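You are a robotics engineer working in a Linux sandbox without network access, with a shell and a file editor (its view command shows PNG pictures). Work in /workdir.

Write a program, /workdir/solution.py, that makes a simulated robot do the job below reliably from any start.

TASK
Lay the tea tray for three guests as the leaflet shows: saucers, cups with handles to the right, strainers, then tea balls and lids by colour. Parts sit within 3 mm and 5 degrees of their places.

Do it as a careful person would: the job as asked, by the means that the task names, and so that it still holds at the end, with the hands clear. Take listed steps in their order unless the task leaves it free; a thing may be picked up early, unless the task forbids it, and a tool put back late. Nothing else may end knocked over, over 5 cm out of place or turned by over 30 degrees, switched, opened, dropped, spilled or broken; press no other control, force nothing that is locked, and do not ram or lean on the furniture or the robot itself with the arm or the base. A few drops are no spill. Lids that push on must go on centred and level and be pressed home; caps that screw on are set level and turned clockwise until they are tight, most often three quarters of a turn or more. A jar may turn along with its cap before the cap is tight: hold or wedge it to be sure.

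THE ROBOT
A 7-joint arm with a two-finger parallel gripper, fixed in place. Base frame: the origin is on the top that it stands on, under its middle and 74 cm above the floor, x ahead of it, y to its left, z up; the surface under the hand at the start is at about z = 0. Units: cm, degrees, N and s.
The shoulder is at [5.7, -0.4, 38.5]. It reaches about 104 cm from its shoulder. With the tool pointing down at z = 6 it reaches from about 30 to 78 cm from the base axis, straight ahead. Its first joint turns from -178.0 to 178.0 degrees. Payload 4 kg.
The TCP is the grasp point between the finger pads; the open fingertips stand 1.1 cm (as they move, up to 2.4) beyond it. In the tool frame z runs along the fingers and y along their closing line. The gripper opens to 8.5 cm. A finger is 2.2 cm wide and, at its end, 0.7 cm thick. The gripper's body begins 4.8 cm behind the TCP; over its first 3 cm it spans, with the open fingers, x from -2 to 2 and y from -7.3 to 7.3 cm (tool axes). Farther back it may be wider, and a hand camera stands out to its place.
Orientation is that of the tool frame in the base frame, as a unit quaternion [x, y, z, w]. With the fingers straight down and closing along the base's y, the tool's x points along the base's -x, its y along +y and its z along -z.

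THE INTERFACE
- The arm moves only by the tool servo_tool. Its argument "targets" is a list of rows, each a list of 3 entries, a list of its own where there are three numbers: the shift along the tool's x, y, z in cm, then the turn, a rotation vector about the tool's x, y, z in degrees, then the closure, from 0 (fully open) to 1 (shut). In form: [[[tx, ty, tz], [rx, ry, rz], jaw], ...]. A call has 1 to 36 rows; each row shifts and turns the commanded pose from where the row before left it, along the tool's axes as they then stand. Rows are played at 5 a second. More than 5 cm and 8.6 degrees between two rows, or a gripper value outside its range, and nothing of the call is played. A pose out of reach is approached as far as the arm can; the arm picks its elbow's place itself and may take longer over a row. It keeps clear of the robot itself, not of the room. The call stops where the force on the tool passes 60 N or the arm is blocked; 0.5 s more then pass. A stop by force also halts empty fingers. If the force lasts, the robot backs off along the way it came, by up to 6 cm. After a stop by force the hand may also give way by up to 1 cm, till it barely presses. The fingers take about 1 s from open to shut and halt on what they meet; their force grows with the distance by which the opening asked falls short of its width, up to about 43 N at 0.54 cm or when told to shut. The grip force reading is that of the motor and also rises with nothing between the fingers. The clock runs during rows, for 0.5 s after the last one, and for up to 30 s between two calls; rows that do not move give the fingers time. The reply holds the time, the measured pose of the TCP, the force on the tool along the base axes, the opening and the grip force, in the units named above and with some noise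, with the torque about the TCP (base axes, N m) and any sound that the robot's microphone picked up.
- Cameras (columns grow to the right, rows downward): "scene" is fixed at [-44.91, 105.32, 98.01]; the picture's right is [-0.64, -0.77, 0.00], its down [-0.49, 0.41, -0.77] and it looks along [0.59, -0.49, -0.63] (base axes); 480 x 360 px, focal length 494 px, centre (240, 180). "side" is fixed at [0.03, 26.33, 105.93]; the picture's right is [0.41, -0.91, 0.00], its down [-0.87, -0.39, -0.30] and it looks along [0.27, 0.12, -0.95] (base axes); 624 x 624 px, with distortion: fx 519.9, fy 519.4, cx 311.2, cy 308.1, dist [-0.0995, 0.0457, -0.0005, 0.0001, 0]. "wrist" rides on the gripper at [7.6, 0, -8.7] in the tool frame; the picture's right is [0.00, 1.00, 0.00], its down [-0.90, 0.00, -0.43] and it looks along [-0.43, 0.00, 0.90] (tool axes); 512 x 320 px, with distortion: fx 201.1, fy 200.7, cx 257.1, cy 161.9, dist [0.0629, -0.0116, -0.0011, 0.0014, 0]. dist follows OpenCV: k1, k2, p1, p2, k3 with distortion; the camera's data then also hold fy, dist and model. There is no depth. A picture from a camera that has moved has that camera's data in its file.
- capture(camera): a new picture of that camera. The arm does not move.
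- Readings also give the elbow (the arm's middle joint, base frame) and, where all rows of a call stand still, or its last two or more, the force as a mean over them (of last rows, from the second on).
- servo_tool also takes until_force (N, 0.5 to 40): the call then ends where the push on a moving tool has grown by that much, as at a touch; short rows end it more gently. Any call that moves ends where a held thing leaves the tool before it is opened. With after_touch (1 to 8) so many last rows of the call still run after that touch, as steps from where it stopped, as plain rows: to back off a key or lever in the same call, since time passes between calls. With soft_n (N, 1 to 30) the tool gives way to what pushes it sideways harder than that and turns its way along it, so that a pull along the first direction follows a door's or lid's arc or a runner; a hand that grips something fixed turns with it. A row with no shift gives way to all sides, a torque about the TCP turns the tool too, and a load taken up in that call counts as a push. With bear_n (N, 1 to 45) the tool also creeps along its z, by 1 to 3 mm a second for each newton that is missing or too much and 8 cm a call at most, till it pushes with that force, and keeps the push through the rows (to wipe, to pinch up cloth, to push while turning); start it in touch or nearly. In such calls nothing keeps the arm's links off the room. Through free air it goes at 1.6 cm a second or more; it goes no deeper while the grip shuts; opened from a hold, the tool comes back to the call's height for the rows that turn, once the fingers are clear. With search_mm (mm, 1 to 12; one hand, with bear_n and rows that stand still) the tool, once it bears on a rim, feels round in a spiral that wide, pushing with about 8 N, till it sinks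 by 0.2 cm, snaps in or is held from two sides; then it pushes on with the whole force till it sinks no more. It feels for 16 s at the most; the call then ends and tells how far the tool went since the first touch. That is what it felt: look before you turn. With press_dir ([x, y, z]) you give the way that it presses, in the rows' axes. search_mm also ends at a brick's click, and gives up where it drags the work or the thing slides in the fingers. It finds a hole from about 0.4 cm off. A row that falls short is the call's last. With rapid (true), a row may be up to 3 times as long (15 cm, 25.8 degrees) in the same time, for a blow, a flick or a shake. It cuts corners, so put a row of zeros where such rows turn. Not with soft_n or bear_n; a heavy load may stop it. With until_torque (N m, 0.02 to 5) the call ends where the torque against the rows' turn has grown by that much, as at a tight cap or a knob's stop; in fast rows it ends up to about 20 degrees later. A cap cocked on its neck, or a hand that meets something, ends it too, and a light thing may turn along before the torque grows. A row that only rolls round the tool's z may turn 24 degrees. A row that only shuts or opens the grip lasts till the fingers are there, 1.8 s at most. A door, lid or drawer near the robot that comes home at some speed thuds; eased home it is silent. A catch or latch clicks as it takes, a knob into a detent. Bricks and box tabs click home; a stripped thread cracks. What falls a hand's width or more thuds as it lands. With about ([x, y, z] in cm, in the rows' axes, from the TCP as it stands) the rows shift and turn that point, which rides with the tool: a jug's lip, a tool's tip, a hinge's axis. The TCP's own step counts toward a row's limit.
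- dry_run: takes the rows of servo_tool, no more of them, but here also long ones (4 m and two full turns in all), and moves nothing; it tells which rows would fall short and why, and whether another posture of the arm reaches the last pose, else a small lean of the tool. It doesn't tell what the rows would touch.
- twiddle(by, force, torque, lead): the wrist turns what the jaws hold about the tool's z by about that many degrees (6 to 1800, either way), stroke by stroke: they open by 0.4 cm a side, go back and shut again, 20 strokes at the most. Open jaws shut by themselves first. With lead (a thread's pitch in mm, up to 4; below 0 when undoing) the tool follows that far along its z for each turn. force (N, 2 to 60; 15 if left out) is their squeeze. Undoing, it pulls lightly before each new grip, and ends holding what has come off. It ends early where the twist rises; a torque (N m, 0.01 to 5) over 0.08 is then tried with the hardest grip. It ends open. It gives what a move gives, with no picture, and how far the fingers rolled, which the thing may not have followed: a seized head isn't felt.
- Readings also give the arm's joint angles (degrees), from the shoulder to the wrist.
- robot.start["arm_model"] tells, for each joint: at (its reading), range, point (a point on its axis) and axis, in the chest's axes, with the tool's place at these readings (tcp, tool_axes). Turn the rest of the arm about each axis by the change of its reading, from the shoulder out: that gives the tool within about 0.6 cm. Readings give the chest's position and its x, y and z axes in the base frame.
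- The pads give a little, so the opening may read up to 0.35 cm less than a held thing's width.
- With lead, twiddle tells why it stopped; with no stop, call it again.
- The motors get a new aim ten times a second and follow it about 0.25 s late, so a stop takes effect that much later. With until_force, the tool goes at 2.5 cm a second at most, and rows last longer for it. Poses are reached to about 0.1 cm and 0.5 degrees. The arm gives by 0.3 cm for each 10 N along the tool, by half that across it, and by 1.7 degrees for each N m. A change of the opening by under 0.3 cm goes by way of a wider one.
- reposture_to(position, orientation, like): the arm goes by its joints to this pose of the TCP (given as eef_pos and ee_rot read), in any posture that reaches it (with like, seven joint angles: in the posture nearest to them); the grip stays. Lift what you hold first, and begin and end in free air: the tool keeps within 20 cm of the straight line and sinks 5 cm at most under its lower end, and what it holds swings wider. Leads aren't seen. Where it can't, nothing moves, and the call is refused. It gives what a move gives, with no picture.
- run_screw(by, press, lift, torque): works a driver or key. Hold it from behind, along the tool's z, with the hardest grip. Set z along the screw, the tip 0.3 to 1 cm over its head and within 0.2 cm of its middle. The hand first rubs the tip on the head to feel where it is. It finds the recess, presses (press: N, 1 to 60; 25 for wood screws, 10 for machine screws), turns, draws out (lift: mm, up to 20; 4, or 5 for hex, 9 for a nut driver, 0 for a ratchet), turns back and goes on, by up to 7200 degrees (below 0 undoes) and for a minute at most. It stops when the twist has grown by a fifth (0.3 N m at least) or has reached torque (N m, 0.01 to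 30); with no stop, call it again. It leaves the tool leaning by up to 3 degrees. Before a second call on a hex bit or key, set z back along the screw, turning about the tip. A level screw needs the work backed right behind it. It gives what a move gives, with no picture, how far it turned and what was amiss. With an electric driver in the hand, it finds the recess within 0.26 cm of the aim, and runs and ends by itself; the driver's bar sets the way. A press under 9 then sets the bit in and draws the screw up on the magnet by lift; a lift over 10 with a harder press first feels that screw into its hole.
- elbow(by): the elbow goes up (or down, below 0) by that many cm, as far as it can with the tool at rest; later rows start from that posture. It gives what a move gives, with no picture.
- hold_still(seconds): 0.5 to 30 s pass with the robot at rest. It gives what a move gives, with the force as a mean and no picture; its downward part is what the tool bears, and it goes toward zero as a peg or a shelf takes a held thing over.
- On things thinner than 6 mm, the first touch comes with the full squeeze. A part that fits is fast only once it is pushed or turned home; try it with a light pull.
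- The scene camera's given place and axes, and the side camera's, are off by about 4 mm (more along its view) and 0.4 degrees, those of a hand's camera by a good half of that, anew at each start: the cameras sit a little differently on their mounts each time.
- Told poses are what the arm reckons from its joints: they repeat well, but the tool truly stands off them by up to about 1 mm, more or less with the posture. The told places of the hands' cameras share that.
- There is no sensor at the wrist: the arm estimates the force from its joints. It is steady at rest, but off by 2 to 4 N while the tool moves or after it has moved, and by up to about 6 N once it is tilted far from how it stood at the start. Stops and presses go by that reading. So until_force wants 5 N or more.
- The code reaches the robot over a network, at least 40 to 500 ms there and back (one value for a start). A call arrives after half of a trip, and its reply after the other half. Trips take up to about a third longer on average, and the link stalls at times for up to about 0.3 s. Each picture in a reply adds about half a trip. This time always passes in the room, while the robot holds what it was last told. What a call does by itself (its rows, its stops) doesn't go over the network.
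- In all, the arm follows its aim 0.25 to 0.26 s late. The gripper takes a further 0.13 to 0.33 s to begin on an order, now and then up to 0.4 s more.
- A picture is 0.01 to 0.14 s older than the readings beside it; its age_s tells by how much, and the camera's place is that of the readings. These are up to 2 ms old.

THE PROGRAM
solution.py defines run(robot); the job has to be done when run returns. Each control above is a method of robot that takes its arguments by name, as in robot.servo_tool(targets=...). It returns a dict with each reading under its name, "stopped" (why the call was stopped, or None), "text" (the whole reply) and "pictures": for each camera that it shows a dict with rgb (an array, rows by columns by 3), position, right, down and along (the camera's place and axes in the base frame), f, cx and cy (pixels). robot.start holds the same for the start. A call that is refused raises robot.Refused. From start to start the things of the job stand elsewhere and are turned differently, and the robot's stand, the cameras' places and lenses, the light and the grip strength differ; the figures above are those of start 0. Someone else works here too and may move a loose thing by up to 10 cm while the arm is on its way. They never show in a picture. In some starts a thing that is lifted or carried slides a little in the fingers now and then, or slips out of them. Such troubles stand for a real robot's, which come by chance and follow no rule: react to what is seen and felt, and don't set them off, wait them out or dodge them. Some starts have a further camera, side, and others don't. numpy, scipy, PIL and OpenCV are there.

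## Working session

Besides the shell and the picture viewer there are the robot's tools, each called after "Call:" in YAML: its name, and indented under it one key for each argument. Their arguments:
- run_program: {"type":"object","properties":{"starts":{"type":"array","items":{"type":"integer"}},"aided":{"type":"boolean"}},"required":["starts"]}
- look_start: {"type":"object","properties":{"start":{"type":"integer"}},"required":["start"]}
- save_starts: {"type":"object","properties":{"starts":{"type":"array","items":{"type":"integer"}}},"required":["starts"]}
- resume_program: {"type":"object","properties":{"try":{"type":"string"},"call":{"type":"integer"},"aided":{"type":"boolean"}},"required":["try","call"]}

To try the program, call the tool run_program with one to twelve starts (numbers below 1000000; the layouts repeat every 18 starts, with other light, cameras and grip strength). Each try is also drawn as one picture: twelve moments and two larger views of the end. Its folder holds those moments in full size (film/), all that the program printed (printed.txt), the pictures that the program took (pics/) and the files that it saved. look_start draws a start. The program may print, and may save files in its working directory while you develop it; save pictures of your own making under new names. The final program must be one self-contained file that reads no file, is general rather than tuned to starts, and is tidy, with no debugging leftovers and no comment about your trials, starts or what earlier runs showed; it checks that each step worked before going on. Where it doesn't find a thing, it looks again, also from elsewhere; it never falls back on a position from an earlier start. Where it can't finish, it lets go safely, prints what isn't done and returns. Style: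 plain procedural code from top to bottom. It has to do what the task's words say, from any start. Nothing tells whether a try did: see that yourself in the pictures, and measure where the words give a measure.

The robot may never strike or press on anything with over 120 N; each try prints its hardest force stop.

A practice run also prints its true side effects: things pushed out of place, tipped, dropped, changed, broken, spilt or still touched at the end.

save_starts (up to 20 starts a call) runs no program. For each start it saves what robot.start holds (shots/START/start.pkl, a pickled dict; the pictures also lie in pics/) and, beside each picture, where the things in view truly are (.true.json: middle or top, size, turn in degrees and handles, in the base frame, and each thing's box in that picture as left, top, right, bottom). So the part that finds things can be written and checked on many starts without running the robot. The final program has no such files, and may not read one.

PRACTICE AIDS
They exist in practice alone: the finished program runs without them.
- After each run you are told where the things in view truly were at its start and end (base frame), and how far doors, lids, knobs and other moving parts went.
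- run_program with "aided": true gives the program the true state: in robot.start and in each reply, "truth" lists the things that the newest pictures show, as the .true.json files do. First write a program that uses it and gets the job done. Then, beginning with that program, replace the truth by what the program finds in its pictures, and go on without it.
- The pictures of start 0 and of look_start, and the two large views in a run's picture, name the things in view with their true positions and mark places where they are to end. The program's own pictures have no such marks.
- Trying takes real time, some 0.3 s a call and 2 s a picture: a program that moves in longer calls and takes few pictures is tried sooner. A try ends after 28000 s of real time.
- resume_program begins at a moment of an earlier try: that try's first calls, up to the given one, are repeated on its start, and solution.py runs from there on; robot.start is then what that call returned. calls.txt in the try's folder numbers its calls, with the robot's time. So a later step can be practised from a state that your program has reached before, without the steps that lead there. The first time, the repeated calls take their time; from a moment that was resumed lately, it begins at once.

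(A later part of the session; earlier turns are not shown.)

```bash
cd /workdir && cat src/p2.py
```

```text
# ---------------------------------------------------------------- pictures

def revolved(*profile):
    return np.vstack([circle(r, h) for r, h in profile])


def ball_points(radius, count):
    return revolved(*[(radius * np.cos(a), radius * np.sin(a))
                      for a in np.linspace(-1.5, 1.5, count)])


def slab(front, back, height):
    return np.array([(x, y, z) for x in np.linspace(-TRAY_SIDE, TRAY_SIDE, 17) for y in (front, back)
                     for z in (0, height)])


HANDLE_LINE = [(2.9, 0, 5.98), (4.65, 0, 5.82), (4.93, 0, 5.5), (5.05, 0, 5.1), (4.98, 0, 3.8),
               (4.77, 0, 3.18), (3.7, 0, 2.7), (2.9, 0, 2.5)]
# What the camera sees of a part: convex pieces for its outline, and rims (radius, height,
# +1 if the part lies within that circle, -1 if it lies round it).
PIECES = {"saucer": [revolved((4.4, 1.92), (4.4, 2.0), (2.2, 0.55)), revolved((2.5, 0), (2.5, 0.45))],
          "cup": [revolved((2.1, 0), (3.0, 1.4), (3.0, 7.2))]
          + [np.vstack([ball_points(0.39, 7)[::4] + end for end in ends])
             for ends in zip(HANDLE_LINE, HANDLE_LINE[1:])],
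          "strainer": [revolved((2.92, 3.7), (2.87, 4.5)), revolved((2.15, 0), (2.55, 0.4), (2.55, 3.7))],
          "ball": [ball_points(1.28, 21)[::2] + [0, 0, 1.3]],
          "lid": [revolved((2.95, 0.7), (3.01, 1.05), (2.1, 1.6), (0.6, 1.85)),
                  revolved((0.55, 1.85), (0.77, 2.5), (0.77, 3.05), (0.5, 3.4))],
          "tray": [slab(TRAY_FRONT, TRAY_BACK, TRAY_RIM), slab(TRAY_BACK - TRAY_WALL, TRAY_BACK, TRAY_TOP)]}
RIMS = {"cup": [(2.66, 7.2, -1)], "strainer": [(2.31, 4.5, -1), (2.85, 4.5, 1)]}
FOOT_RIMS = {"strainer": [(2.25, 0, 1)]}
# Each colour's hue window and full strength, in the plane of log(R / G) and log(G / B).
HUES = {"red": ((-45, -25, 25, 42), 0.6), "bamboo": ((38, 50, 64, 72), 0.6),
        "yellow": ((58, 70, 92, 104), 0.65), "green": ((95, 108, 165, 180), 0.24)}
PAINT = {"red": (1, -0.6, -0.4), "yellow": (0.3, 0.5, -0.8), "green": (-1.2, 1.8, -0.6),
         "bamboo": (0.8, 0.1, -0.9)}
RING_RADIUS, RING_HEIGHT, RING_WIDTH, RING_RISE = 2.8, 0.75, 0.55, 0.4


def chroma(rgb):
    logs = np.log(rgb + 4)
    return logs[..., :2] - logs[..., 1:]


def grey_of(pictures):
    """The colour cast of a camera, from the grey things in its pictures."""
    rgb = np.vstack([cv2.blur(p["rgb"], (3, 3))[::3, ::3].reshape(-1, 3) for p in pictures]).astype(float)
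    tints = chroma(rgb)
    return np.median(tints[(np.linalg.norm(tints, axis=1) < 0.35) & (rgb.mean(1) > 45)], axis=0)


def camera_pose(picture):
    pose = shift(*picture["position"])
    pose[:3, :3] = Rotation.from_matrix(
        np.stack([picture["right"], picture["down"], picture["along"]], 1)).as_matrix()
    return pose


def make_view(picture, grey):
    raw = picture["rgb"].astype(np.float32)
    tint = chroma(cv2.GaussianBlur(raw, (0, 0), 0.9)) - grey
    hue, strength = bearing(tint), np.linalg.norm(tint, axis=-1)
    tones = {name: np.float32(np.interp(hue, window, [0, 1, 1, 0])
                              * np.clip(1.25 * strength / full - 0.25, 0, 1))
             for name, (window, full) in HUES.items()}
    tones[None] = np.log(cv2.GaussianBlur(raw.min(-1), (0, 0), 0.6) + 8)
    return SimpleNamespace(
        picture=picture, pose=camera_pose(picture), rgb=cv2.GaussianBlur(raw, (0, 0), 0.6), tones=tones,
        balance=np.exp([-grey[0], 0, grey[1]]),
        focal=np.array([picture["f"], picture.get("fy", picture["f"])]),
        centre=np.array([picture["cx"], picture["cy"]]),
        dist=np.array(picture.get("dist", np.zeros(5)), float),
        free=np.pad(np.ones(np.array(raw.shape[:2]) - 4, np.float32), 2))


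def project(view, points, pose=None):
    local = apply(inverse(view.pose if pose is None else pose), points)
    depth = np.maximum(local[..., 2], 1e-3)
    x, y = local[..., 0] / depth, local[..., 1] / depth
    k1, k2, p1, p2, k3 = view.dist
    r2 = np.minimum(x * x + y * y, 3.0)
    gain = 1 + r2 * (k1 + r2 * (k2 + r2 * k3))
    x, y = np.clip(x, -9, 9), np.clip(y, -9, 9)
    bent = np.stack([x * gain + 2 * p1 * x * y + p2 * (r2 + 2 * x * x),
                     y * gain + 2 * p2 * x * y + p1 * (r2 + 2 * y * y)], -1)
    return bent * view.focal + view.centre


def point_at(view, pixel, height):
    """Where the sight line through a pixel meets a level plane."""
    matrix = np.array([[view.focal[0], 0, view.centre[0]], [0, view.focal[1], view.centre[1]], [0, 0, 1]])
    line = cv2.undistortPoints(np.array([[pixel]], float), matrix, view.dist).ravel()
    line = view.pose[:3, :3] @ np.r_[line, 1]
    return view.pose[:3, 3] + line * (height - view.pose[2, 3]) / min(line[2], -0.05)


def sample(image, pixels):
    grid = np.asarray(pixels, np.float32)
    grid = grid[None] if grid.ndim == 2 else grid
    values = cv2.remap(image, grid, None, cv2.INTER_LINEAR) if grid.size else np.zeros(0)
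    return values.reshape(np.shape(pixels)[:-1] + image.shape[2:])


def uncovered(view, blocks):
    """A mask of the pixels that these blocks on the hand do not cover."""
    covered = np.zeros(view.free.shape, np.uint8)
    for block in blocks:
        hull = cv2.convexHull(project(view, apply(view.tool, block)).round().astype(np.int32))
        cv2.fillConvexPoly(covered, hull, 1)
    return cv2.dilate(covered, np.ones((9, 9), np.uint8)) == 0


def changed(view, **fields):
    return SimpleNamespace(**{**vars(view), **fields})


def wrist_view(job, picture, gap):
    """A view that knows what covers it.

    Its mask `frame` leaves out the palm and what the hand holds, `free` also the fingers.
    `unloaded` is the same view with the held part left in.
    """
    view = make_view(picture, job.grey)
    view.tool = shift(*-job.camera_offset) @ view.pose @ inverse(job.told_mount)
    view.pose, view.gap = view.tool @ job.mount, gap
    palm = [(x, y, z) for x in (-2, 2) for y in (-3, 3) for z in (-5.5, -7)]
    fingers = []
    for side in (-1, 1):
        balls = finger_balls(gap, side)
        pad, links = balls[balls[:, 3] == 0, :3], balls[balls[:, 3] > 0, :3]
        root = pad[pad[:, 2] < pad[:, 2].min() + 0.1]
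        knuckle = [(x, side * y, z) for x in (-2, 2)
                   for y, z in ((gap / 2 + 0.2, fingertip(gap) - 4.3), (1.0, -7.0))]
        fingers += [pad, np.vstack([root, knuckle, links + [0.6, side, 0], links - [0.6, 0, 0]])]
    view.frame = view.free * uncovered(view, [palm])
    view.free = view.frame * uncovered(view, fingers)
    load = uncovered(view, [apply(job.grip, piece) for piece in PIECES[job.held.kind]] if job.held else [])
    return changed(view, frame=view.frame * load, free=view.free * load, unloaded=view)


def look(job):
    picture = job.robot.capture(camera="wrist")["pictures"]["wrist"]
    return wrist_view(job, picture, job.now["finger_gap"])


# ---------------------------------------------------------------- fitting shapes to edges

def normals_of(pixels, ahead):
    along = unit(ahead - pixels)
    return np.stack([along[:, 1], -along[:, 0]], 1)


def rim_points(view, pose, radius, height, side):
    points = circle(radius, height, 60)
    pixels = project(view, apply(pose, points))
    normals = normals_of(np.roll(pixels, 1, 0), np.roll(pixels, -1, 0))
    return points, normals * side * np.sign((normals * (pixels - pixels.mean(0))).sum())


def outline(view, kind, pose):
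    """Points on a part's visible edges, in its frame, with normals in the picture that point off it."""
    hulls = []
    for piece in PIECES[kind]:
        pixels = project(view, apply(pose, piece))
        order = cv2.convexHull(pixels.astype(np.float32), returnPoints=False).ravel()
        order = np.r_[order, order[0]]
        hulls.append((piece[order], pixels[order], normals_of(pixels[order[:-1]], pixels[order[1:]])))
    eye = apply(inverse(pose), view.pose[:3, 3])
    steepness = unit(eye - [0, 0, HEIGHT[kind]])[2]
    found = []
    for piece, pixels, normals in hulls:
        marks = np.r_[0, np.cumsum(np.linalg.norm(np.diff(pixels, axis=0), axis=1))]
        places = np.linspace(0, marks[-1], int(np.clip(marks[-1] / 2.5, 16, 160)), endpoint=False)
        index = np.minimum(np.searchsorted(marks, places, side="right") - 1, len(normals) - 1)
        points = np.stack([np.interp(places, marks, piece[:, i]) for i in range(3)], 1)
        probes = project(view, apply(pose, points)) + 1.5 * normals[index]
        free = np.ones(len(points), bool)
        if kind in RIMS and min(steepness, pose[2, 2]) > 0.5:  # a glossy wall mirrors what it stands on
            free = (points[:, 2] > HEIGHT[kind] - 0.5) | (np.hypot(points[:, 0], points[:, 1]) > 3.4)
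        for other, corners, outward in hulls:
            if other is not piece:
                free &= (probes @ outward.T - (corners[:-1] * outward).sum(1)).max(1) > 0.5
        found.append((points[free], normals[index][free]))
    if steepness > 0.3:
        found += [rim_points(view, pose, *rim) for rim in RIMS.get(kind, [])]
    if unit(eye)[2] < -0.3:
        found += [rim_points(view, pose, *rim) for rim in FOOT_RIMS.get(kind, [])]
    return np.vstack([p for p, _ in found]), np.vstack([n for _, n in found])


def in_sight(view, points, blockers):
    """Which points are in the picture and hidden by neither the hand nor a solid."""
    pixels, local = project(view, points), apply(inverse(view.tool), points)
    between_pads = (np.abs(local[:, 1]) < view.gap / 2 + 0.2) & (local[:, 2] > -2.5)
    seen = np.where(between_pads, sample(view.frame, pixels), sample(view.free, pixels)) > 0.99
    if blockers:
        steps = np.r_[0.5:4:0.35, 4:14:0.7][:, None, None]
        rays = points + steps * unit(view.pose[:3, 3] - points)
        seen &= (distance(blockers, rays) > np.minimum(0.08 * steps[..., 0] - 0.05, 0.25)).all(0)
    return seen


def strongest(scores, offsets, reach):
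    """Offset and height of the best peak in each row, nearer ones preferred."""
    inner = scores[:, 1:-1]
    peaks = (inner >= scores[:, :-2]) & (inner >= scores[:, 2:])
    best = (inner * peaks * np.exp(-0.7 * (offsets[1:-1] / reach) ** 2)).argmax(1) + 1
    left, top, right = (scores[np.arange(len(best)), best + k] for k in (-1, 0, 1))
    part = np.clip((left - right) / np.minimum(2 * (left - 2 * top + right), -1e-6), -0.5, 0.5)
    return offsets[best] + part * (offsets[1] - offsets[0]), top * peaks.any(1)


def find_edges(view, part, pixels, normals, reach):
    """How far along each normal the part's edge is, and how clear it is, from 0 to 1."""
    offsets = np.arange(-reach - 0.5, reach + 0.6, 0.5)

    def along(image, extra):
        return sample(image, pixels[:, None] + (offsets + extra)[:, None] * normals[:, None])

    change = along(view.rgb, -0.75) - along(view.rgb, 0.75)
    scores = np.linalg.norm(change, axis=-1)
    if part.colour:
        tone = view.tones[part.colour]
        drop = np.maximum(along(tone, -0.8), along(tone, -2.0)) - 0.8 * along(tone, 3.0)
        paint = np.maximum((change * view.balance) @ PAINT[part.colour], 0)
        scores = scores ** 0.6 * (3 * paint) ** 0.4 * np.clip(7 * drop - 0.3, 0, 1)
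    elif part.kind == "saucer":
        scores = np.maximum(change.min(-1), 0) * 1.7
    offset, top = strongest(scores, offsets, reach)
    return offset, np.clip(top / 12, 0, 1)


def leeway(view, pose):
    """The pixels that count as one unit of misfit: more than one where a thing is near."""
    return max(1, view.focal[0] / np.linalg.norm(view.pose[:3, 3] - pose[:3, 3]) / 10)


def solve(residuals, weights, values, spread, scale):
    """Two robust Gauss-Newton steps; `spread` says how far each value may be from zero."""
    for _ in range(2):
        now = residuals(values)
        slopes = np.stack([(residuals(values + 0.01 * e) - now) / 0.01 for e in np.eye(len(values))], 1)
        weight = weights / (1 + (now / scale) ** 2) / (2 * scale) ** 2
        matrix = slopes.T @ (slopes * weight[:, None]) + np.diag(1 / spread ** 2)
        values = values - np.linalg.solve(matrix, slopes.T @ (weight * now) + values / spread ** 2)
    return values


def fit(part, guess, views, spread, reaches=(8, 5, 3, 2), blockers=(), axes=np.eye(4)):
    """The pose near `guess` that puts the part's outline on edges, and how well it does.

    `spread` is how far the pose may shift (cm) and turn (degrees) along `axes`. The score is
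    the share of the visible outline that lies on edges; `seen` counts whole outlines in sight.
    """
    frame = axes.copy()
    frame[:3, 3] = middle(part.kind, guess)
    within = inverse(frame) @ guess

    def posed(values):
        return frame @ shift(*values[:3]) @ turn(*values[3:]) @ within

    def matches(reach):
        pose, found, seen = posed(values), [], 0
        for view in views:
            if sample(view.free, project(view, apply(pose, PIECES[part.kind][0][::9]))).max() > 0:
                points, normals = outline(view, part.kind, pose)
                keep = in_sight(view, apply(pose, points), blockers)
                if keep.mean() > 0.2:
                    points, normals, seen = points[keep], normals[keep], seen + keep.mean()
                    pixels = project(view, apply(pose, points))
                    offset, weight = find_edges(view, part, pixels, normals, reach)
                    found.append((view, points, normals / leeway(view, frame),
                                  pixels + offset[:, None] * normals, weight))
        return found, seen

    def residuals(trial):
        pose = posed(trial)
        return np.concatenate([((project(view, apply(pose, points)) - edges) * normals).sum(1)
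                               for view, points, normals, edges, _ in pairs])

    values, spread = np.zeros(6), np.array(spread, float)
    for reach in reaches:
        pairs, seen = matches(reach)
        if not pairs:
            return SimpleNamespace(pose=guess, score=0.0, seen=0.0)
        weights = np.concatenate([pair[4] for pair in pairs])
        values = solve(residuals, weights, values, spread, max(0.5, reach / 4))
    score = np.mean(np.minimum(1.5 * weights, 1) * np.exp(-(residuals(values) / 1.3) ** 2))
    return SimpleNamespace(pose=posed(values), score=score, seen=seen)


def ring_matches(view, tray, reach, blockers=()):
    """Points on the tray's three dark rings, their normals, where they show, and how clearly."""
    rims = [rim_points(view, tray @ shift(x), RING_RADIUS, RING_HEIGHT, 1) for x in RING_X]
    points = np.vstack([rim[0] + [x, 0, 0] for rim, x in zip(rims, RING_X)])
    normals = np.vstack([rim[1] for rim in rims])
    world = apply(tray, points)
    pixels = project(view, world)
    outward = unit(points - np.repeat(RING_X, 60)[:, None] * [1, 0, 0] - RING_HEIGHT * UP)
    half = sum(np.abs(((project(view, apply(tray, points + step)) - pixels) * normals).sum(1))
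               for step in (outward * RING_WIDTH / 2, UP * RING_RISE / 2))[:, None]
    offsets = np.arange(-reach - 0.5, reach + 0.6, 0.5)
    red = np.ascontiguousarray(view.rgb[..., 0])

    def along(extra):
        return sample(red, pixels[:, None] + (offsets + extra)[..., None] * normals[:, None])

    blur = 1 + half / 4
    inner, outer = along(-half - blur) - along(-half + blur), along(half + blur) - along(half - blur)
    scores = np.sqrt(np.maximum(inner, 0) * np.maximum(outer, 0))
    offset, top = strongest(scores, offsets, reach)
    keep = in_sight(view, world, blockers)
    return (points, normals / leeway(view, tray), pixels + offset[:, None] * normals,
            np.clip(top / 12, 0, 1) * keep, keep)


def fit_tray(job, guess, views, spread, reaches, blockers=()):
    """Fit the tray's pose (x, y, z, turn) and, with six more spreads, the camera's seat."""
    def poses(values):
        seat = shift(*values[4:7]) @ turn(*values[7:]) if len(values) > 4 else np.eye(4)
        return guess @ shift(*values[:3]) @ turn(z=values[3]), job.mount @ seat

    def residuals(trial):
        tray, mount = poses(trial)
        return np.concatenate([((project(view, apply(tray, points), view.tool @ mount) - edges)
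                                * normals).sum(1) for view, (points, normals, edges, *_) in zip(views, pairs)])

    values, spread = np.zeros(len(spread)), np.array(spread, float)
    for reach in reaches:
        tray, mount = poses(values)
        for view in views:
            view.pose = view.tool @ mount
        pairs = [ring_matches(view, tray, reach, blockers) for view in views]
        weights = np.concatenate([pair[3] for pair in pairs])
        values = solve(residuals, weights, values, spread, max(0.5, reach / 4))
    count = sum(pair[4].sum() for pair in pairs)
    score = np.sum(np.minimum(1.5 * weights, 1) * np.exp(-(residuals(values) / 1.3) ** 2)) / max(count, 1)
    tray, mount = poses(values)
    return SimpleNamespace(pose=tray, mount=mount, score=score, seen=count / 60)
```

```bash
cd /workdir && cat src/p3.py
```

```text
# ---------------------------------------------------------------- finding things

# Two circles on or round each part; the first shows more of its colour than the second.
# Height, first radius, second radius.
BANDS = {"cup": (7.2, 2.8, 1.9), "lid": (1.1, 2.2, 3.7), "strainer": (4.5, 2.6, 2.0),
         "saucer": (2.0, 3.8, 4.9), "ball": (1.3, 0.6, 2.1)}
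LYING_BANDS = (3.0, 2.0, 6.0)
UPTURNED_BANDS = {"cup": (7.0, 2.2, 3.6), "strainer": (4.5, 1.6, 3.2)}
# Where the camera looks: x and y from the tray, distance, and its bearing from the tray's x.
TRAY_VIEWS = [(0, -4, 32, 90), (-3, 0, 23, 180), (3, 0, 23, 0)]
TABLE_VIEWS = [(32, 6, 34, 20), (32, -4, 32, 110), (0, -20, 32, 90), (-28, -10, 32, 160),
               (-30, 4, 34, 90)]
WIDER_VIEWS = [(42, 4, 30, 180), (-40, 8, 40, 150), (-35, -25, 38, 120), (-12, -16, 28, 180), (15, -14, 28, 20),
               (42, -16, 38, 60), (42, 16, 38, 60), (24, 0, 28, 70)]
CHECK_VIEWS = [(-5, 0, 30, 170), (5, 0, 30, 10)]
GOOD = 0.55  # the least score of a fit that is believed
STIFF = 1e-3


def name_of(part):
    return f"{part.colour} {part.kind}" if part.colour else part.kind


def laid(job, kind, place):
    return next((part for part in job.parts if part.kind == kind and part.place == place), None)


def ring_of(job, place):
    return apply(job.tray, [RING_X[place], 0, 0])


def goal_of(job, kind, place, drift=0.0):
    """Where to set a part so that it ends over the ring, as far as its support allows."""
    below, height, _ = RESTS[kind]
    base = ring_of(job, place)
    if below != "tray":
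        support = laid(job, below, place)
        base = (support.pose if support else goal_of(job, below, place))[:3, 3]
    aside = limited((ring_of(job, place) - drift - base) * [1, 1, 0], 3 * PLAY if kind == "ball" else PLAY)
    return shift(*base + aside + height * UP) @ turn(z=bearing(job.tray[:3, 0]))


def twist_of(job, pose):
    """How far a cup's handle is from pointing to the right."""
    return abs(bearing((inverse(job.tray) @ pose)[:3, 0]))


def on_tray(job, point):
    return (np.abs(apply(inverse(job.tray), point)[:2]) < TRAY_HALF).all()


def ground_at(job, point):
    """The point under this one on the tray's floor, the mat or the table."""
    on_mat = distance([box(job.room, MAT_BOX)], np.r_[point[:2], 0]) < 0
    return np.r_[point[:2], MAT_TOP + TRAY_FLOOR if on_tray(job, point) else MAT_TOP * on_mat]


def level_grid(xs, ys):
    return np.stack([*np.meshgrid(xs, ys), np.zeros((len(ys), len(xs)))], -1)


def spot_tray(views):
    """The best match of the tray's shape to what is bamboo in the pictures, and its score."""
    points = level_grid(np.arange(-60, 105, 0.5), np.arange(-100, 100, 0.5)) + [0, 0, 2.2]
    bamboo = np.max([sample(view.tones["bamboo"] * view.free, project(view, points))
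                     for view in views], axis=0)
    patch = level_grid(*[np.arange(-20, 20.1, 0.5)] * 2)
    best = 0, np.eye(4)
    for angle in range(0, 180, 3):
        over = (np.abs(apply(turn(z=-angle), patch)[..., :2]) - TRAY_HALF).max(-1)
        inside, rim, margin = over < 0, (over < 0) & (over > -1.2), (over > 0.6) & (over < 2.6)
        kernel = (inside / inside.sum() + rim / rim.sum()) / 2 - margin / margin.sum()
        scores = cv2.filter2D(bamboo, -1, np.float32(kernel), borderType=cv2.BORDER_CONSTANT)
        if scores.max() > best[0]:
            x, y, _ = points.reshape(-1, 3)[scores.argmax()]
            pose = shift(x, y, MAT_TOP) @ turn(z=angle)
            best = scores.max(), pose if pose[:2, 1] @ [x, y] > 0 else pose @ turn(z=180)
    return best


def follow_tray(job, views, least=0.0):
    """Measure the tray by its outline, and follow it if it has gone farther than `least`."""
    tray, blockers = SimpleNamespace(kind="tray", colour="bamboo"), solids_of(resting(job))
    found = fit(tray, job.tray, views, [0.5, 0.5, STIFF, STIFF, STIFF, 0.5], (6, 4, 2, 2), blockers)
    if found.seen > 0.5 and found.score < 0.65:
        found = fit(tray, spot_tray(views)[1], views, [2, 2, STIFF, STIFF, STIFF, 4], (10, 7, 4, 2, 2))
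    ends = np.outer(RING_X, [1, 0, 0])
    gone = flat_gap(apply(found.pose, ends), apply(job.tray, ends)).max()
    if found.seen > 0.5 and found.score > 0.65 and gone > least:
        for part in resting(job):
            if part.place is not None and gone > 0.3:
                part.pose = found.pose @ inverse(job.tray) @ part.pose
        job.tray = found.pose


def fit_leaflet(job, views):
    """Shift the leaflet so that its sides and its foot lie where the pictures turn bright."""
    corners = np.array([(-1, 0, 1), (-1, 0, 0), (1, 0, 0), (1, 0, 1)]) * [LEAFLET_HALF, 0, LEAFLET_HEIGHT]
    rim = np.vstack([np.linspace(a, b, 30)[3:-3] for a, b in zip(corners, corners[1:])])
    inward = np.repeat([(0.5, 0, 0), (0, 0, 0.8), (-0.5, 0, 0)], 24, axis=0)
    shifts = level_grid(np.arange(-5, 5, 0.2), np.arange(-2, 2, 0.2)).reshape(-1, 1, 3)
    scores = 0
    for view in views:
        inner, outer = (project(view, apply(job.room, apply(job.leaflet, points) + shifts))
                        for points in (rim + inward, rim - inward / 2))
        rise = sample(view.tones[None], inner) - sample(view.tones[None], outer)
        scores = scores + (rise * sample(view.free, inner) * sample(view.free, outer)).sum(1)
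    job.leaflet = shift(*shifts[np.argmax(scores), 0]) @ job.leaflet


def spots(job, views, colour, bands):
    """Free places on the table where the pictures show these bands, the clearest first."""
    pitch, (height, *radii) = 0.3, bands
    points = apply(job.room, level_grid(np.arange(-56, 62, pitch), np.arange(-44, 31, pitch)))
    steps = [(circle(radius / pitch, 0, 12)[:, 1::-1]).round().astype(int) for radius in radii]
    scores = []
    for ground in (0, MAT_TOP):
        layer = points + [0, 0, ground + height]
        votes, count = 0, 4
        for view in views:
            pixels = project(view, layer)
            image, free = sample(view.tones[colour], pixels), sample(view.free, pixels)
            free *= np.minimum(1, 32 / np.linalg.norm(layer - view.pose[:3, 3], axis=-1)) ** 3
            for first, second in zip(*steps):
                weight = np.minimum(np.roll(free, first, (0, 1)), np.roll(free, second, (0, 1)))
                rise = np.roll(image, first, (0, 1)) - np.roll(image, second, (0, 1))
                votes, count = votes + weight * np.clip(3 * rise, -1, 1), count + weight
        scores.append(votes / count)
    best = np.max(scores, axis=0)
    peaks = (best >= cv2.dilate(best, np.ones((13, 13)))) & (best > 0.2)
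    places = points[peaks] + np.outer(np.argmax(scores, axis=0)[peaks], [0, 0, MAT_TOP])
    places = places[np.argsort(-best[peaks])]
    return places[distance(obstacles(job), places + [0, 0, 1.3]) > 0.35]


def blockers_for(job, part, pose):
    """The solids that may hide a part at this pose. A ball shows through the mouth of what it lies in."""
    solids = []
    for other in resting(job, part):
        gap = flat_gap(other.pose[:3, 3], pose[:3, 3])
        if part.kind == "ball" and other.kind in RIMS and gap < 2:
            wall = (RIMS[other.kind][0][0] + 0.1, -1.2, 0), (3.2, 1.2, HEIGHT[other.kind])
            solids += [box(other.pose @ turn(z=angle), wall) for angle in range(0, 360, 45)]
        elif gap < 16:
            solids += solids_of([other])
    return solids


def plainest(fits):
    """The first of these fits, unless a later and freer one is clearly better."""
    return fits[np.argmin([np.log(1.04 - found.score) + 0.35 * rank for rank, found in enumerate(fits)])]


def aim_handle(part, pose, views):
    """Turn a cup about its axis so that its handle covers the most of its colour."""
    if part.kind != "cup":
        return pose
    angles = np.arange(0, 360, 4)
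    line = np.vstack([np.linspace(a, b, 4) for a, b in zip(HANDLE_LINE[1:-2], HANDLE_LINE[2:-1])])
    points = np.array([apply(pose @ turn(z=angle), line) for angle in angles])
    body = [box(pose @ turn(z=angle), ((-2.2, -2.2, 0), (2.2, 2.2, 7.2))) for angle in (0, 30, 60)]
    scores = 0
    for view in views:
        steps = np.arange(-9, 9, 0.7)[:, None, None, None]
        clear = distance(body, points + steps * unit(view.pose[:3, 3] - points)).min(0) > 0.2
        pixels = project(view, points)
        tone = sample(view.tones[part.colour], pixels)
        scores = scores + ((tone - 0.3) * clear * sample(view.free, pixels)).sum(1)
    return pose @ turn(z=angles[np.argmax(scores)])


def fit_standing(job, part, guess, views):
    """Fit a part that stands on the table, the mat or the tray, or aslant on some edge."""
    blockers = blockers_for(job, part, guess)
    twist = 8 if part.kind == "cup" else STIFF
    tilt = STIFF if part.kind == "ball" else 12
    guess = aim_handle(part, guess, views)
    free = fit(part, guess, views, [1.5, 1.5, 0.7, tilt, tilt, twist], (7, 5, 3, 2), blockers, guess)
    if free.score < GOOD / 2:
        return free
    if part.kind == "cup":
        free = fit(part, aim_handle(part, free.pose, views), views, [1, 1, 0.7, 12, 12, twist],
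                   (4, 2, 2), blockers, free.pose)
    top = apply(free.pose, [0, 0, BANDS[part.kind][0]])
    ground = MAT_TOP * (top[2] - BANDS[part.kind][0] > MAT_TOP / 2)
    if on_tray(job, top):
        ground = MAT_TOP + TRAY_FLOOR
    level = fit(part, shift(*top[:2], ground) @ turn(z=bearing(free.pose[:3, 0])), views,
                [1, 1, STIFF, STIFF, STIFF, twist], (4, 2, 2), blockers)
    aslant = tilt_of(free.pose) > 7.5 and free.score > level.score + 0.02
    return free if aslant or free.score > level.score + 0.15 else level


def shows_bare_rim(job, place, views):
    """Whether the far rim of the cup at this place shows its colour, which a strainer would hide."""
    cup, tones = goal_of(job, "cup", place), []
    rims = apply(cup, [circle(radius, HEIGHT["cup"]) for radius in (2.65, 2.83, 3.0)])
    for view in views:
        far = (rims[0] - cup[:3, 3])[:, :2] @ (cup[:2, 3] - view.pose[:2, 3]) > 0
        tone = sample(view.tones[COLOURS[place]], project(view, rims)).max(0)
        tones += list(tone[far & in_sight(view, rims[1], ())])
    return len(tones) > 0 and np.mean(tones) > 0.15


def shows_ball(job, part, pose, views):
    """Whether a ball's colour shows at this pose."""
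    points, blockers, tones = apply(pose, circle(0.6, 1.8, 12)), blockers_for(job, part, pose), []
    for view in views:
        tones += list(sample(view.tones[part.colour], project(view, points))[in_sight(view, points, blockers)])
    return len(tones) > 5 and np.mean(tones) > 0.7


def fit_seated(job, part, place, views):
    """Fit a part that has come down in or near one of its places on the tray."""
    goal, twist = goal_of(job, part.kind, place), 8 if part.kind == "cup" else STIFF
    if part.kind == "strainer" and (shows_bare_rim(job, place, views) or not laid(job, "cup", place)):
        return SimpleNamespace(pose=goal, score=0.0, seen=0.0)
    inside = part.kind == "ball" and laid(job, "strainer", place)
    found = fit(part, aim_handle(part, goal, views), views, [1, 1, STIFF if inside else 0.3, 3, 3, twist],
                (7, 5, 3, 2), blockers_for(job, part, goal))
    if inside and shows_ball(job, part, found.pose, views):  # down there its edges may be too dark to see
        found.score, found.seen = max(found.score, 0.7), max(found.seen, 1)
    return found


def fit_lying(job, part, place, views):
    """Fit a cup or strainer that lies on its side."""
    blockers, (tilt, height), fits = blockers_for(job, part, shift(*place)), ON_SIDE[part.kind], []
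    lying = shift(z=height) @ turn(y=tilt) @ shift(z=-HEIGHT[part.kind] / 2)
    for angle in range(0, 360, 30):
        found = SimpleNamespace(pose=shift(*place) @ turn(z=angle) @ lying)
        for reaches in ((12, 8, 5), (5, 3, 2)):
            guess = aim_handle(part, found.pose, views)
            axes = turn(z=bearing(guess[:3, 2]))
            found = fit(part, guess, views, [2, 2, 0.3, 8, 3, 20], reaches, blockers, axes)
        fits.append(found)
    return max(fits, key=lambda found: found.score)


def believed(found):
    return found.score > GOOD and found.seen > 0.5


def fit_upturned(job, part, place, views):
    """Fit a cup or strainer that stands on its mouth, level or aslant."""
    fits = []
    for sink, tilt in (STIFF, STIFF), (0.7, 12):
        found = SimpleNamespace(pose=shift(*place + HEIGHT[part.kind] * UP) @ turn(x=180))
        for reaches in ((7, 5, 3), (3, 2, 2)):
            found = fit(part, aim_handle(part, found.pose, views), views, [1.5, 1.5, sink, tilt, tilt, 8],
                        reaches, blockers_for(job, part, found.pose))
        fits.append(found)
    return plainest(fits)


def has_room(job, part, pose):
    """Whether a part could be at this pose without sticking in another."""
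    return distance(solids_of(resting(job, part)), part_balls(part.kind, pose)[:, :3]).min() > -0.5


def find_parts(job, views):
    """Look through the pictures for every part whose place is not known."""
    for part in job.parts:
        if part.pose is not None:
            continue
        places = spots(job, views, part.colour, BANDS[part.kind])[:5]
        loose = [fit_standing(job, part, shift(*place), views) for place in places]
        fits = [fit_seated(job, part, place, views) for place in range(3) if not laid(job, part.kind, place)]
        if part.kind in RIMS and not any(found.score > 0.7 for found in fits + loose):
            for how, bands in ((fit_lying, LYING_BANDS), (fit_upturned, UPTURNED_BANDS[part.kind])):
                places = spots(job, views, part.colour, bands)[:3]
                loose += [how(job, part, ground_at(job, place), views) for place in places]
        if part.kind == "strainer":  # with no colour of its own, it half fits many other things
            loose = [found for found in loose if found.score > 0.66 and found.seen > 0.9]
        fits += [found for found in loose if has_room(job, part, found.pose)]
        taken = part.refuted + [middle(part.kind, other.pose) for other in resting(job)
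                                if other.kind == part.kind]
        fits = [found for found in fits if believed(found)
                and all(np.linalg.norm(middle(part.kind, found.pose) - spot) > 2 for spot in taken)]
        if fits:
            part.pose = max(fits, key=lambda found: found.score * found.seen / (found.seen + 0.3)).pose


def look_from(job, point, distance, side=None):
    travel(job, view_pose(job, point, distance, side))
    return look(job)


def look_round(job, places):
    views = []
    for x, y, distance, side in places:
        try:
            views.append(look_from(job, apply(job.room, [x, y, 2]), distance,
                                   side + bearing(job.room[:3, 0])))
        except Trouble as trouble:
            print(f"One view is left out: {trouble}.")
    return views


def find_tray(job):
    """Find the tray in the first pictures, or else with the wrist camera, round the base."""
    views = [make_view(picture, grey_of([picture])) for picture in job.robot.start["pictures"].values()]
    score, pose = spot_tray(views)
    for around in (0, 40, -40, 80, -80):
        if score > 0.4:
            break
        here = polar(tool_pose(job))
        there = np.array([around, 36, 30, 0, 0, 0])
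        follow(job, [[from_polar(*values) for values in np.linspace(here, there, 20)]])
        score, pose = spot_tray([look(job)])
    if score <= 0.4:
        raise Trouble("the tray is not to be seen")
    job.tray, job.room = pose, shift(z=-MAT_TOP) @ pose


def survey(job):
    """Fit the tray and the wrist camera's seat, then find every part."""
    find_tray(job)
    unwind(job)
    views = look_round(job, TRAY_VIEWS[:1])
    score, pose = spot_tray(views)
    job.tray = fit_tray(job, pose if score > 0.4 else job.tray, views, [2, 2, STIFF, 4], (10, 7, 4, 2)).pose
    if flat_gap(job.tray[:3, 3], job.room[:3, 3]) < 4:
        job.room = shift(z=-MAT_TOP) @ job.tray
    views += look_round(job, TRAY_VIEWS[1:] + TABLE_VIEWS)
    job.grey = grey_of([view.picture for view in views])
    found = fit_tray(job, job.tray, views, [2, 2, STIFF, 3] + [0.3] * 3 + [0.4] * 3, (6, 4, 3, 2, 2))
    if found.score < 0.6:
        raise Trouble("the tray's rings do not show clearly")
    job.tray, job.mount = found.pose, found.mount
    views = [wrist_view(job, view.picture, FULL_GAP) for view in views]
    follow_tray(job, views[:len(TRAY_VIEWS)])
    fit_leaflet(job, views)
    find_parts(job, views)
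    search(job, views, WIDER_VIEWS)


def search(job, views, places):
    """Look from one place after another until every part is found."""
    for place in places:
        if all(part.pose is not None for part in job.parts):
            return
        views = views + look_round(job, [place])
        find_parts(job, views)
```

```bash
cd /workdir && cat src/p4.py
```

```text
# ---------------------------------------------------------------- choosing grips

# The opening on the way in, and the width that is held.
OPENING = {"saucer": FULL_GAP, "cup": 7.8, "strainer": 7.2, "ball": 4.2, "lid": 3.4}
WIDTH = {"saucer": 8.4, "cup": 6.0, "strainer": 5.8, "ball": 2.6, "lid": 1.54}
# The opening that is asked for where the full squeeze would shoot a part out or crush it.
SQUEEZE = {"saucer": 8.0, "ball": 2.515}
SAUCER_FACETS = 16
FIRM_GAP = 8.28  # a saucer that reads narrower has begun to slide out
# The height at which the pads meet a part, and how far the fingertips pass that point.
CONTACT = {"saucer": (1.65, 0.5), "cup": (5.8, 1.5), "strainer": (4.4, 0.5), "ball": (1.35, 0.5),
           "lid": (2.5, 0.5)}
LEANS, SAUCER_LEANS = (-24, -12, 0, 12, 24), (0, 10, 20, 30, 37, 43)
SAUCER_CHORD = 0.9  # a saucer is wider than the hand opens, so it is held this far off its middle
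SAUCER_RUN = 1.3  # the fingers come down this much farther out and then slide in
LYING = 45  # a part that is tilted by more lies on its side
MOST_TRIES = 8
OFF_RING = {"saucer": 0.13, "cup": 0.13, "strainer": 0.14, "lid": 0.15}  # passes at the first try
SIDES = np.arange(0, 360, 4)
SPINS = np.array([turn(z=side) for side in SIDES])


def grasp(kind, lean, height, bite):
    """The tool's pose in a part's frame, with the camera towards its x."""
    x, edge = (-SAUCER_CHORD, -1.1) if kind == "saucer" else (0, 0)
    if kind == "saucer":  # the lower edge of a leaning finger has to stay off the ground
        bite = min(bite, (height - 0.15 - 2.2 * np.sin(np.radians(lean))) / np.cos(np.radians(lean)))
    return shift(x, 0, height) @ hand_down(0, lean) @ shift(edge, 0, bite - fingertip(WIDTH[kind]))


def usual_grasps(kind):
    """Grasps from above, a row for each lean and a column for each side, and what the lean costs."""
    leans = np.array(SAUCER_LEANS if kind == "saucer" else LEANS)
    grasps = np.array([SPINS @ grasp(kind, lean, *CONTACT[kind]) for lean in leans])
    return grasps, np.abs(leans)[:, None] / 40


def way_out(kind, holds):
    """Tool poses in the part's frame, from the grasp on, that take the open fingers off it."""
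    back = -unit(holds[..., :3, 0] * [1, 1, 0]) * (SAUCER_RUN if kind == "saucer" else 0)
    ways = np.array([holds] * 4)
    for way, length in zip(ways[1:], (0, 1.8, 6)):
        way[..., :3, 3] += back - length * holds[..., :3, 2]
    return ways


def effort(job, part, poses, holds):
    """How hard it is to hold a part at these poses by these grasps."""
    poses, holds = np.broadcast_arrays(poses, holds)
    ways = way_out(part.kind, holds).reshape(4, -1, 4, 4)
    tools = poses.reshape(-1, 4, 4) @ ways
    cost = strain(tools).reshape(4, -1).max(0)
    room = np.full(len(cost), 3.0)
    balls, solids = hand_balls(WIDTH[part.kind], OPENING[part.kind]), obstacles(job, part)
    for way, tool in zip(ways, tools):
        fine = (cost < BARRED) & (room > -0.1)
        room[fine] = np.minimum(room[fine], clearance(solids, balls, tool[fine]))
        if part.kind == "cup":
            room[fine] = np.minimum(room[fine], clearance([box(np.eye(4), HANDLE_BOX)], balls, way[fine]))
    cost += 1.5 * np.maximum(1.2 - room, 0) ** 2 + 0.05 * (3 - room) + BARRED * (room <= -0.1)
    return cost.reshape(poses.shape[:-2])


def release_pose(kind, goal):
    """Where a part is let go. The fingers do not fit into a strainer, so a ball drops from its rim."""
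    return shift(z=RESTS[kind][2] - 0.4) @ goal if kind == "ball" else goal


def repeats(part, grasps):
    """For each grasp, how many like it have failed on this part."""
    turned = bearing((part.pose @ grasps)[..., :3, 0])[..., None] - part.failed
    fold = SAUCER_FACETS if part.kind == "saucer" else 2
    return (np.cos(np.radians(fold * turned)) > -0.5).sum(-1)


def choose_grasp(job, part, goal):
    """The best grasp that serves both where the part is and at its goal, and its cost."""
    grasps, cost = usual_grasps(part.kind)
    there = effort(job, part, release_pose(part.kind, goal), grasps)
    if part.kind == "cup":
        there += 0.5 * (np.abs(wrap(SIDES)) > 90)  # the camera does not see the handle
    else:
        there = there.min(1, keepdims=True)
    cost = cost + there + effort(job, part, part.pose, grasps) + repeats(part, grasps)
    return grasps.reshape(-1, 4, 4)[cost.argmin()], cost.min()


# ---------------------------------------------------------------- taking and setting down

def clear_above(job, tool, least=0):
    """The lowest pose straight above this one where the hand and its load are well clear."""
    heights = least + np.arange(14)
    poses = np.array([shift(z=height) @ tool for height in heights])
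    room = room_for(job, loaded_balls(job), poses)
    return poses[np.argmax(np.minimum(room, 2.2) - heights / 100)]


def rise(job):
    move(job, clear_above(job, tool_pose(job), 0.1), 1.2)


def refit(job, part, guess, view, give=STIFF):
    """Fit a part close to where it is taken to be; `give` is how far it may have tilted."""
    twist = 5 if part.kind == "cup" else STIFF
    tilt = STIFF if part.kind == "ball" else 3 if 1 < tilt_of(guess) < 179 else give
    spread, axes = [0.7, 0.7, 0.05 if tilt == STIFF else 0.15, tilt, tilt, twist], swing_to(UP, guess[:3, 2])
    if abs(tilt_of(guess) - 90) < 30:
        spread, axes = [0.7, 0.7, 0.05, twist, 1, 5], turn(z=bearing(guess[:3, 2]))
    return fit(part, guess, [view], spread, (10, 6, 3, 2), blockers_for(job, part, guess), axes)


def seated(job, part, place):
    """The part's pose if it stood level at the height of its place."""
    height = goal_of(job, part.kind, place)[2, 3]
    return shift(*middle(part.kind, part.pose)[:2], height) @ turn(z=bearing(part.pose[:3, 0]))


def see_seated(job, part, place, view):
    """Measure a part that is in or near its place."""
    if part.kind == "ball":
        return fit_seated(job, part, place, [view])
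    return plainest([refit(job, part, seated(job, part, place), view), refit(job, part, part.pose, view, 2)])


def fit_held(job, view, slid):
    """The held part may have slid down, or also forward, or also have swung. A ball rolls either way."""
    part, guess = job.held, view.tool @ shift(z=slid) @ job.grip
    axes = swing_to(view.tool[:3, 2], -guess[:3, 2]) @ view.tool
    twist = 3 if part.kind == "cup" else STIFF
    freedoms = [(0.5, STIFF)] if part.kind == "ball" else [(0.01, STIFF), (0.5, STIFF), (0.5, 3)]
    return plainest([fit(part, guess, [view.unloaded], [forward, 0.2, 0.4, swing / 2, swing, twist],
                         (12, 7, 4, 2, 2), (), axes) for forward, swing in freedoms])


def see_held(job):
    """Take a picture and measure in it how the part lies in the fingers."""
    part, view = job.held, look(job)
    found = fit_held(job, view, 0)
    if found.score < 0.65:
        found = max([found, fit_held(job, view, 0.7), fit_held(job, view, 1.4)], key=lambda found: found.score)
    grip = inverse(view.tool) @ found.pose
    if part.kind == "ball":
        gone = found.score < 0.45 or np.linalg.norm(grip[:3, 3] - job.grip[:3, 3]) > 0.9
    else:
        gone = view.gap < SQUEEZE.get(part.kind, 0.8) + 0.1
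    if gone:
        part.pose = job.held = None
        raise Trouble(f"the {name_of(part)} is not in the fingers")
    if found.score < 0.45:
        raise Trouble(f"the {name_of(part)} does not lie in the fingers as it should")
    job.grip, job.sight = grip, view
    return view


def holds_firm(job):
    """Whether the part that has just been lifted has stayed where it was gripped."""
    kind, before = job.held.kind, job.grip
    try:
        see_held(job)
    except Trouble:
        return False
    if kind == "saucer" and (job.now["finger_gap"] < FIRM_GAP or tilt_of(job.grip @ inverse(before)) > 5):
        return False
    return middle(kind, job.grip)[2] - middle(kind, before)[2] < 0.6 or tilt_of(job.held.pose) > LYING


def hover(job, part, hold):
    """Go over a part with the fingers open and look at it once more."""
    travel(job, part.pose @ way_out(part.kind, hold)[-1], OPENING[part.kind])
    view, before = look(job), part.pose
    found = refit(job, part, before, view)
    if found.score < 0.7 and tilt_of(before) < LYING and before[2, 3] < 2:
        afresh = fit_standing(job, part, before, [view])
        found = afresh if afresh.score > found.score + 0.1 else found
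    found.score += 0.1 * (tilt_of(before) > LYING)  # steel on its side mirrors the ground
    part.pose = found.pose if believed(found) else None
    part.refuted = [middle(part.kind, before)] if found.score < 0.3 and found.seen > 0.5 else []
    if part.pose is None or flat_gap(part.pose[:3, 3], before[:3, 3]) > 1.2:
        raise Trouble(f"the {name_of(part)} is not where it was")


def take(job, part, hold):
    """From over a part, grip it, lift it a little to see that the grip holds, and lift it clear."""
    way = part.pose @ way_out(part.kind, hold)[::-1]
    part.failed.append(bearing(way[3][:3, 0]))  # until the grip proves to hold
    if play(job, paced([tool_pose(job), *way[:3]], 0.5) + paced(way[2:], 0.2) + [way[3]], until_force=8):
        raise Trouble(f"the fingers met something on the way to the {name_of(part)}")
    set_gap(job, SQUEEZE.get(part.kind, 0))
    grip = inverse(tool_pose(job)) @ part.pose
    grip[1, 3] -= apply(grip, [0, 0, hold[2, 3]])[1]
    job.held, job.grip = part, grip
    move(job, shift(z=1.4) @ way[3], 0.7)
    if not holds_firm(job):
        if job.held:
            play(job, paced([tool_pose(job), way[3]], 0.3), until_force=6)
            job.held, job.grip = part, grip
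            let_go(job)
        raise Trouble(f"the grip on the {name_of(part)} has not held")
    part.failed.clear()
    rise(job)


def lower(job, seat, slack):
    """Lower the held part until it rests, which must be within `slack` of the seat's height."""
    near = shift(z=slack) @ seat
    rows = paced([tool_pose(job), near], 0.25) + paced([near, shift(z=-slack - 0.4) @ seat], 0.1)
    part, stopped = job.held, play(job, rows, until_force=6)
    if not stopped or not job.held or tool_pose(job)[2, 3] > near[2, 3]:
        raise Trouble(f"the {name_of(part)} did not come to rest at the right height")


def centre(job, aim):
    """Nudge the held part until it is right over its place; the joints stick and slip a little."""
    spot = middle(job.held.kind, aim @ job.grip)
    for _ in range(8):
        if flat_gap(middle(job.held.kind, tool_pose(job) @ job.grip), spot) < 0.035:
            break
        if play(job, [aim], until_force=6):
            break
    if not job.held:
        raise Trouble("the part has left the fingers")


def let_go(job):
    """Open the fingers and draw them off the part."""
    part = job.held
    part.pose, job.held = tool_pose(job) @ job.grip, None
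    way = part.pose @ way_out(part.kind, inverse(job.grip))
    set_gap(job, OPENING[part.kind])
    follow(job, [way[:3]], 0.5)
    move(job, way[3])


# ---------------------------------------------------------------- laying the tray

def see_support(job, kind, place, view):
    """Measure what the part in the hand is to rest on."""
    below = RESTS[kind][0]
    support = laid(job, below, place)
    if below == "tray":
        found = fit_tray(job, job.tray, [view], [0.5, 0.5, STIFF, 0.1], (8, 5, 3, 2),
                         solids_of(resting(job)) + tray_solids(job)[1:])
    else:
        found = refit(job, support, support.pose, view)
    if found.score < GOOD or found.seen < 0.3:
        raise Trouble(f"the {below} is not where it was")
    if below != "tray":
        agree = flat_gap(found.pose[:3, 3], support.pose[:3, 3]) < 0.25
        support.pose = between(support.pose, found.pose, 0.5 if agree else 1)
        if not in_place(job, support, place, MOST_TRIES):
            support.place = None
            raise Trouble(f"the {name_of(support)} has shifted")
    elif flat_gap(found.pose[:3, 3], job.tray[:3, 3]) > 0.25:
        job.tray = found.pose


def tool_for(job, goal, side):
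    """The tool pose that puts the held part at the goal, a round one with the camera at `side`."""
    hold = inverse(job.grip)
    if job.held.kind == "cup":
        return goal @ hold
    return shift(*goal[:3, 3]) @ turn(z=side - bearing(hold[:3, 0])) @ hold


def lookout(job, goal, seat):
    """A tool pose beside the seat from which the camera sees past the held part to its support."""
    below, _, depth = RESTS[job.held.kind]
    rim = apply(goal, circle(RADIUS.get(below, RING_RADIUS), depth))
    others = [part for part in resting(job) if flat_gap(part.pose[:3, 3], goal[:3, 3]) > 2]
    blockers, plans = tray_solids(job)[1:] + solids_of(others), []
    for back in (4.5, 7, 9.5, 12):
        tool = clear_above(job, shift(*-back * unit(seat[:3, 0] * [1, 1, 0])) @ seat, 1.5)
        view = changed(job.sight, tool=tool, pose=tool @ job.mount)
        plans.append((strain(tool)[0] + back / 25 - 2 * in_sight(view, rim, blockers).mean(), tool))
    return min(plans, key=lambda plan: plan[0])[1]


def choose_side(job, place):
    """The best bearing of the camera for laying the held part, or None if the grip does not serve."""
    goal = release_pose(job.held.kind, goal_of(job, job.held.kind, place))
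    spun = np.array([tool_for(job, goal, side) for side in SIDES]) @ job.grip
    cost = effort(job, job.held, spun, inverse(job.grip))
    return SIDES[cost.argmin()] if cost.min() < BARRED else None


def lay(job, place, side):
    """Carry the held part to its place, seat it, let go and see where it has come to rest.

    How far it drifts from the hand as it is let go is allowed for with the next one of its kind.
    """
    part, kind = job.held, job.held.kind
    over, goal = shift(z=RESTS[kind][2] + 0.4), goal_of(job, kind, place)
    heading = turn(z=bearing(tool_for(job, goal, side)[:3, 0]))
    travel(job, lookout(job, goal, over @ tool_for(job, goal, side)))
    see_support(job, kind, place, see_held(job))
    goal = goal_of(job, kind, place, apply(heading, job.drift[kind]))
    above = shift(z=1) @ over @ tool_for(job, goal, side)
    follow(job, [[tool_pose(job), shift(z=tool_pose(job)[2, 3] - above[2, 3]) @ above, above]], 2)
    see_held(job)
    seat = tool_for(job, goal, side)
    if kind == "ball":
        lowest = apply(seat, hand_balls(WIDTH[kind])[:, :3])[:, 2].min()
        aim = shift(z=goal[2, 3] + RESTS[kind][2] + 0.25 - lowest) @ seat
        move(job, aim, 0.4)
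    else:
        move(job, over @ seat, 0.4)
        lower(job, seat, 0.5)
        aim = shift(z=tool_pose(job)[2, 3] - seat[2, 3] + 0.08) @ seat
    centre(job, aim)
    let_go(job)
    part.pose = seated(job, part, place)
    view = look_from(job, middle(kind, part.pose), 19) if kind == "ball" else look(job)
    released, found = part.pose, see_seated(job, part, place, view)
    part.pose = found.pose if believed(found) else None
    if part.pose is None:
        raise Trouble(f"the {name_of(part)} does not show in its place")
    if found.score > 0.75:
        drift = apply(inverse(heading), middle(kind, part.pose) - middle(kind, released)) * [1, 1, 0]
        job.drift[kind] = (job.drift[kind] + limited(drift, 2 * PLAY)) / 2


def in_place(job, part, place, tries):
    """Whether a part sits as it should; after several tries the margin to the limits is less."""
    goal = goal_of(job, part.kind, place)
    off = middle(part.kind, part.pose) - middle(part.kind, goal)
    if part.kind == "ball":
        return np.linalg.norm(off) < 1.5
    from_ring = flat_gap(middle(part.kind, part.pose), ring_of(job, place))
    twist = twist_of(job, part.pose) * (part.kind == "cup")
    return (from_ring < min(OFF_RING[part.kind] + 0.02 * tries, 0.3) and abs(off[2]) < 0.5
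            and max(twist, tilt_of(part.pose)) < min(3.3 + 0.35 * tries, 5))


def accept(job, part, place, tries):
    """Count a part as laid if it sits as it should."""
    if in_place(job, part, place, tries):
        part.pose, part.place = seated(job, part, place), place
    return part.place is not None
```

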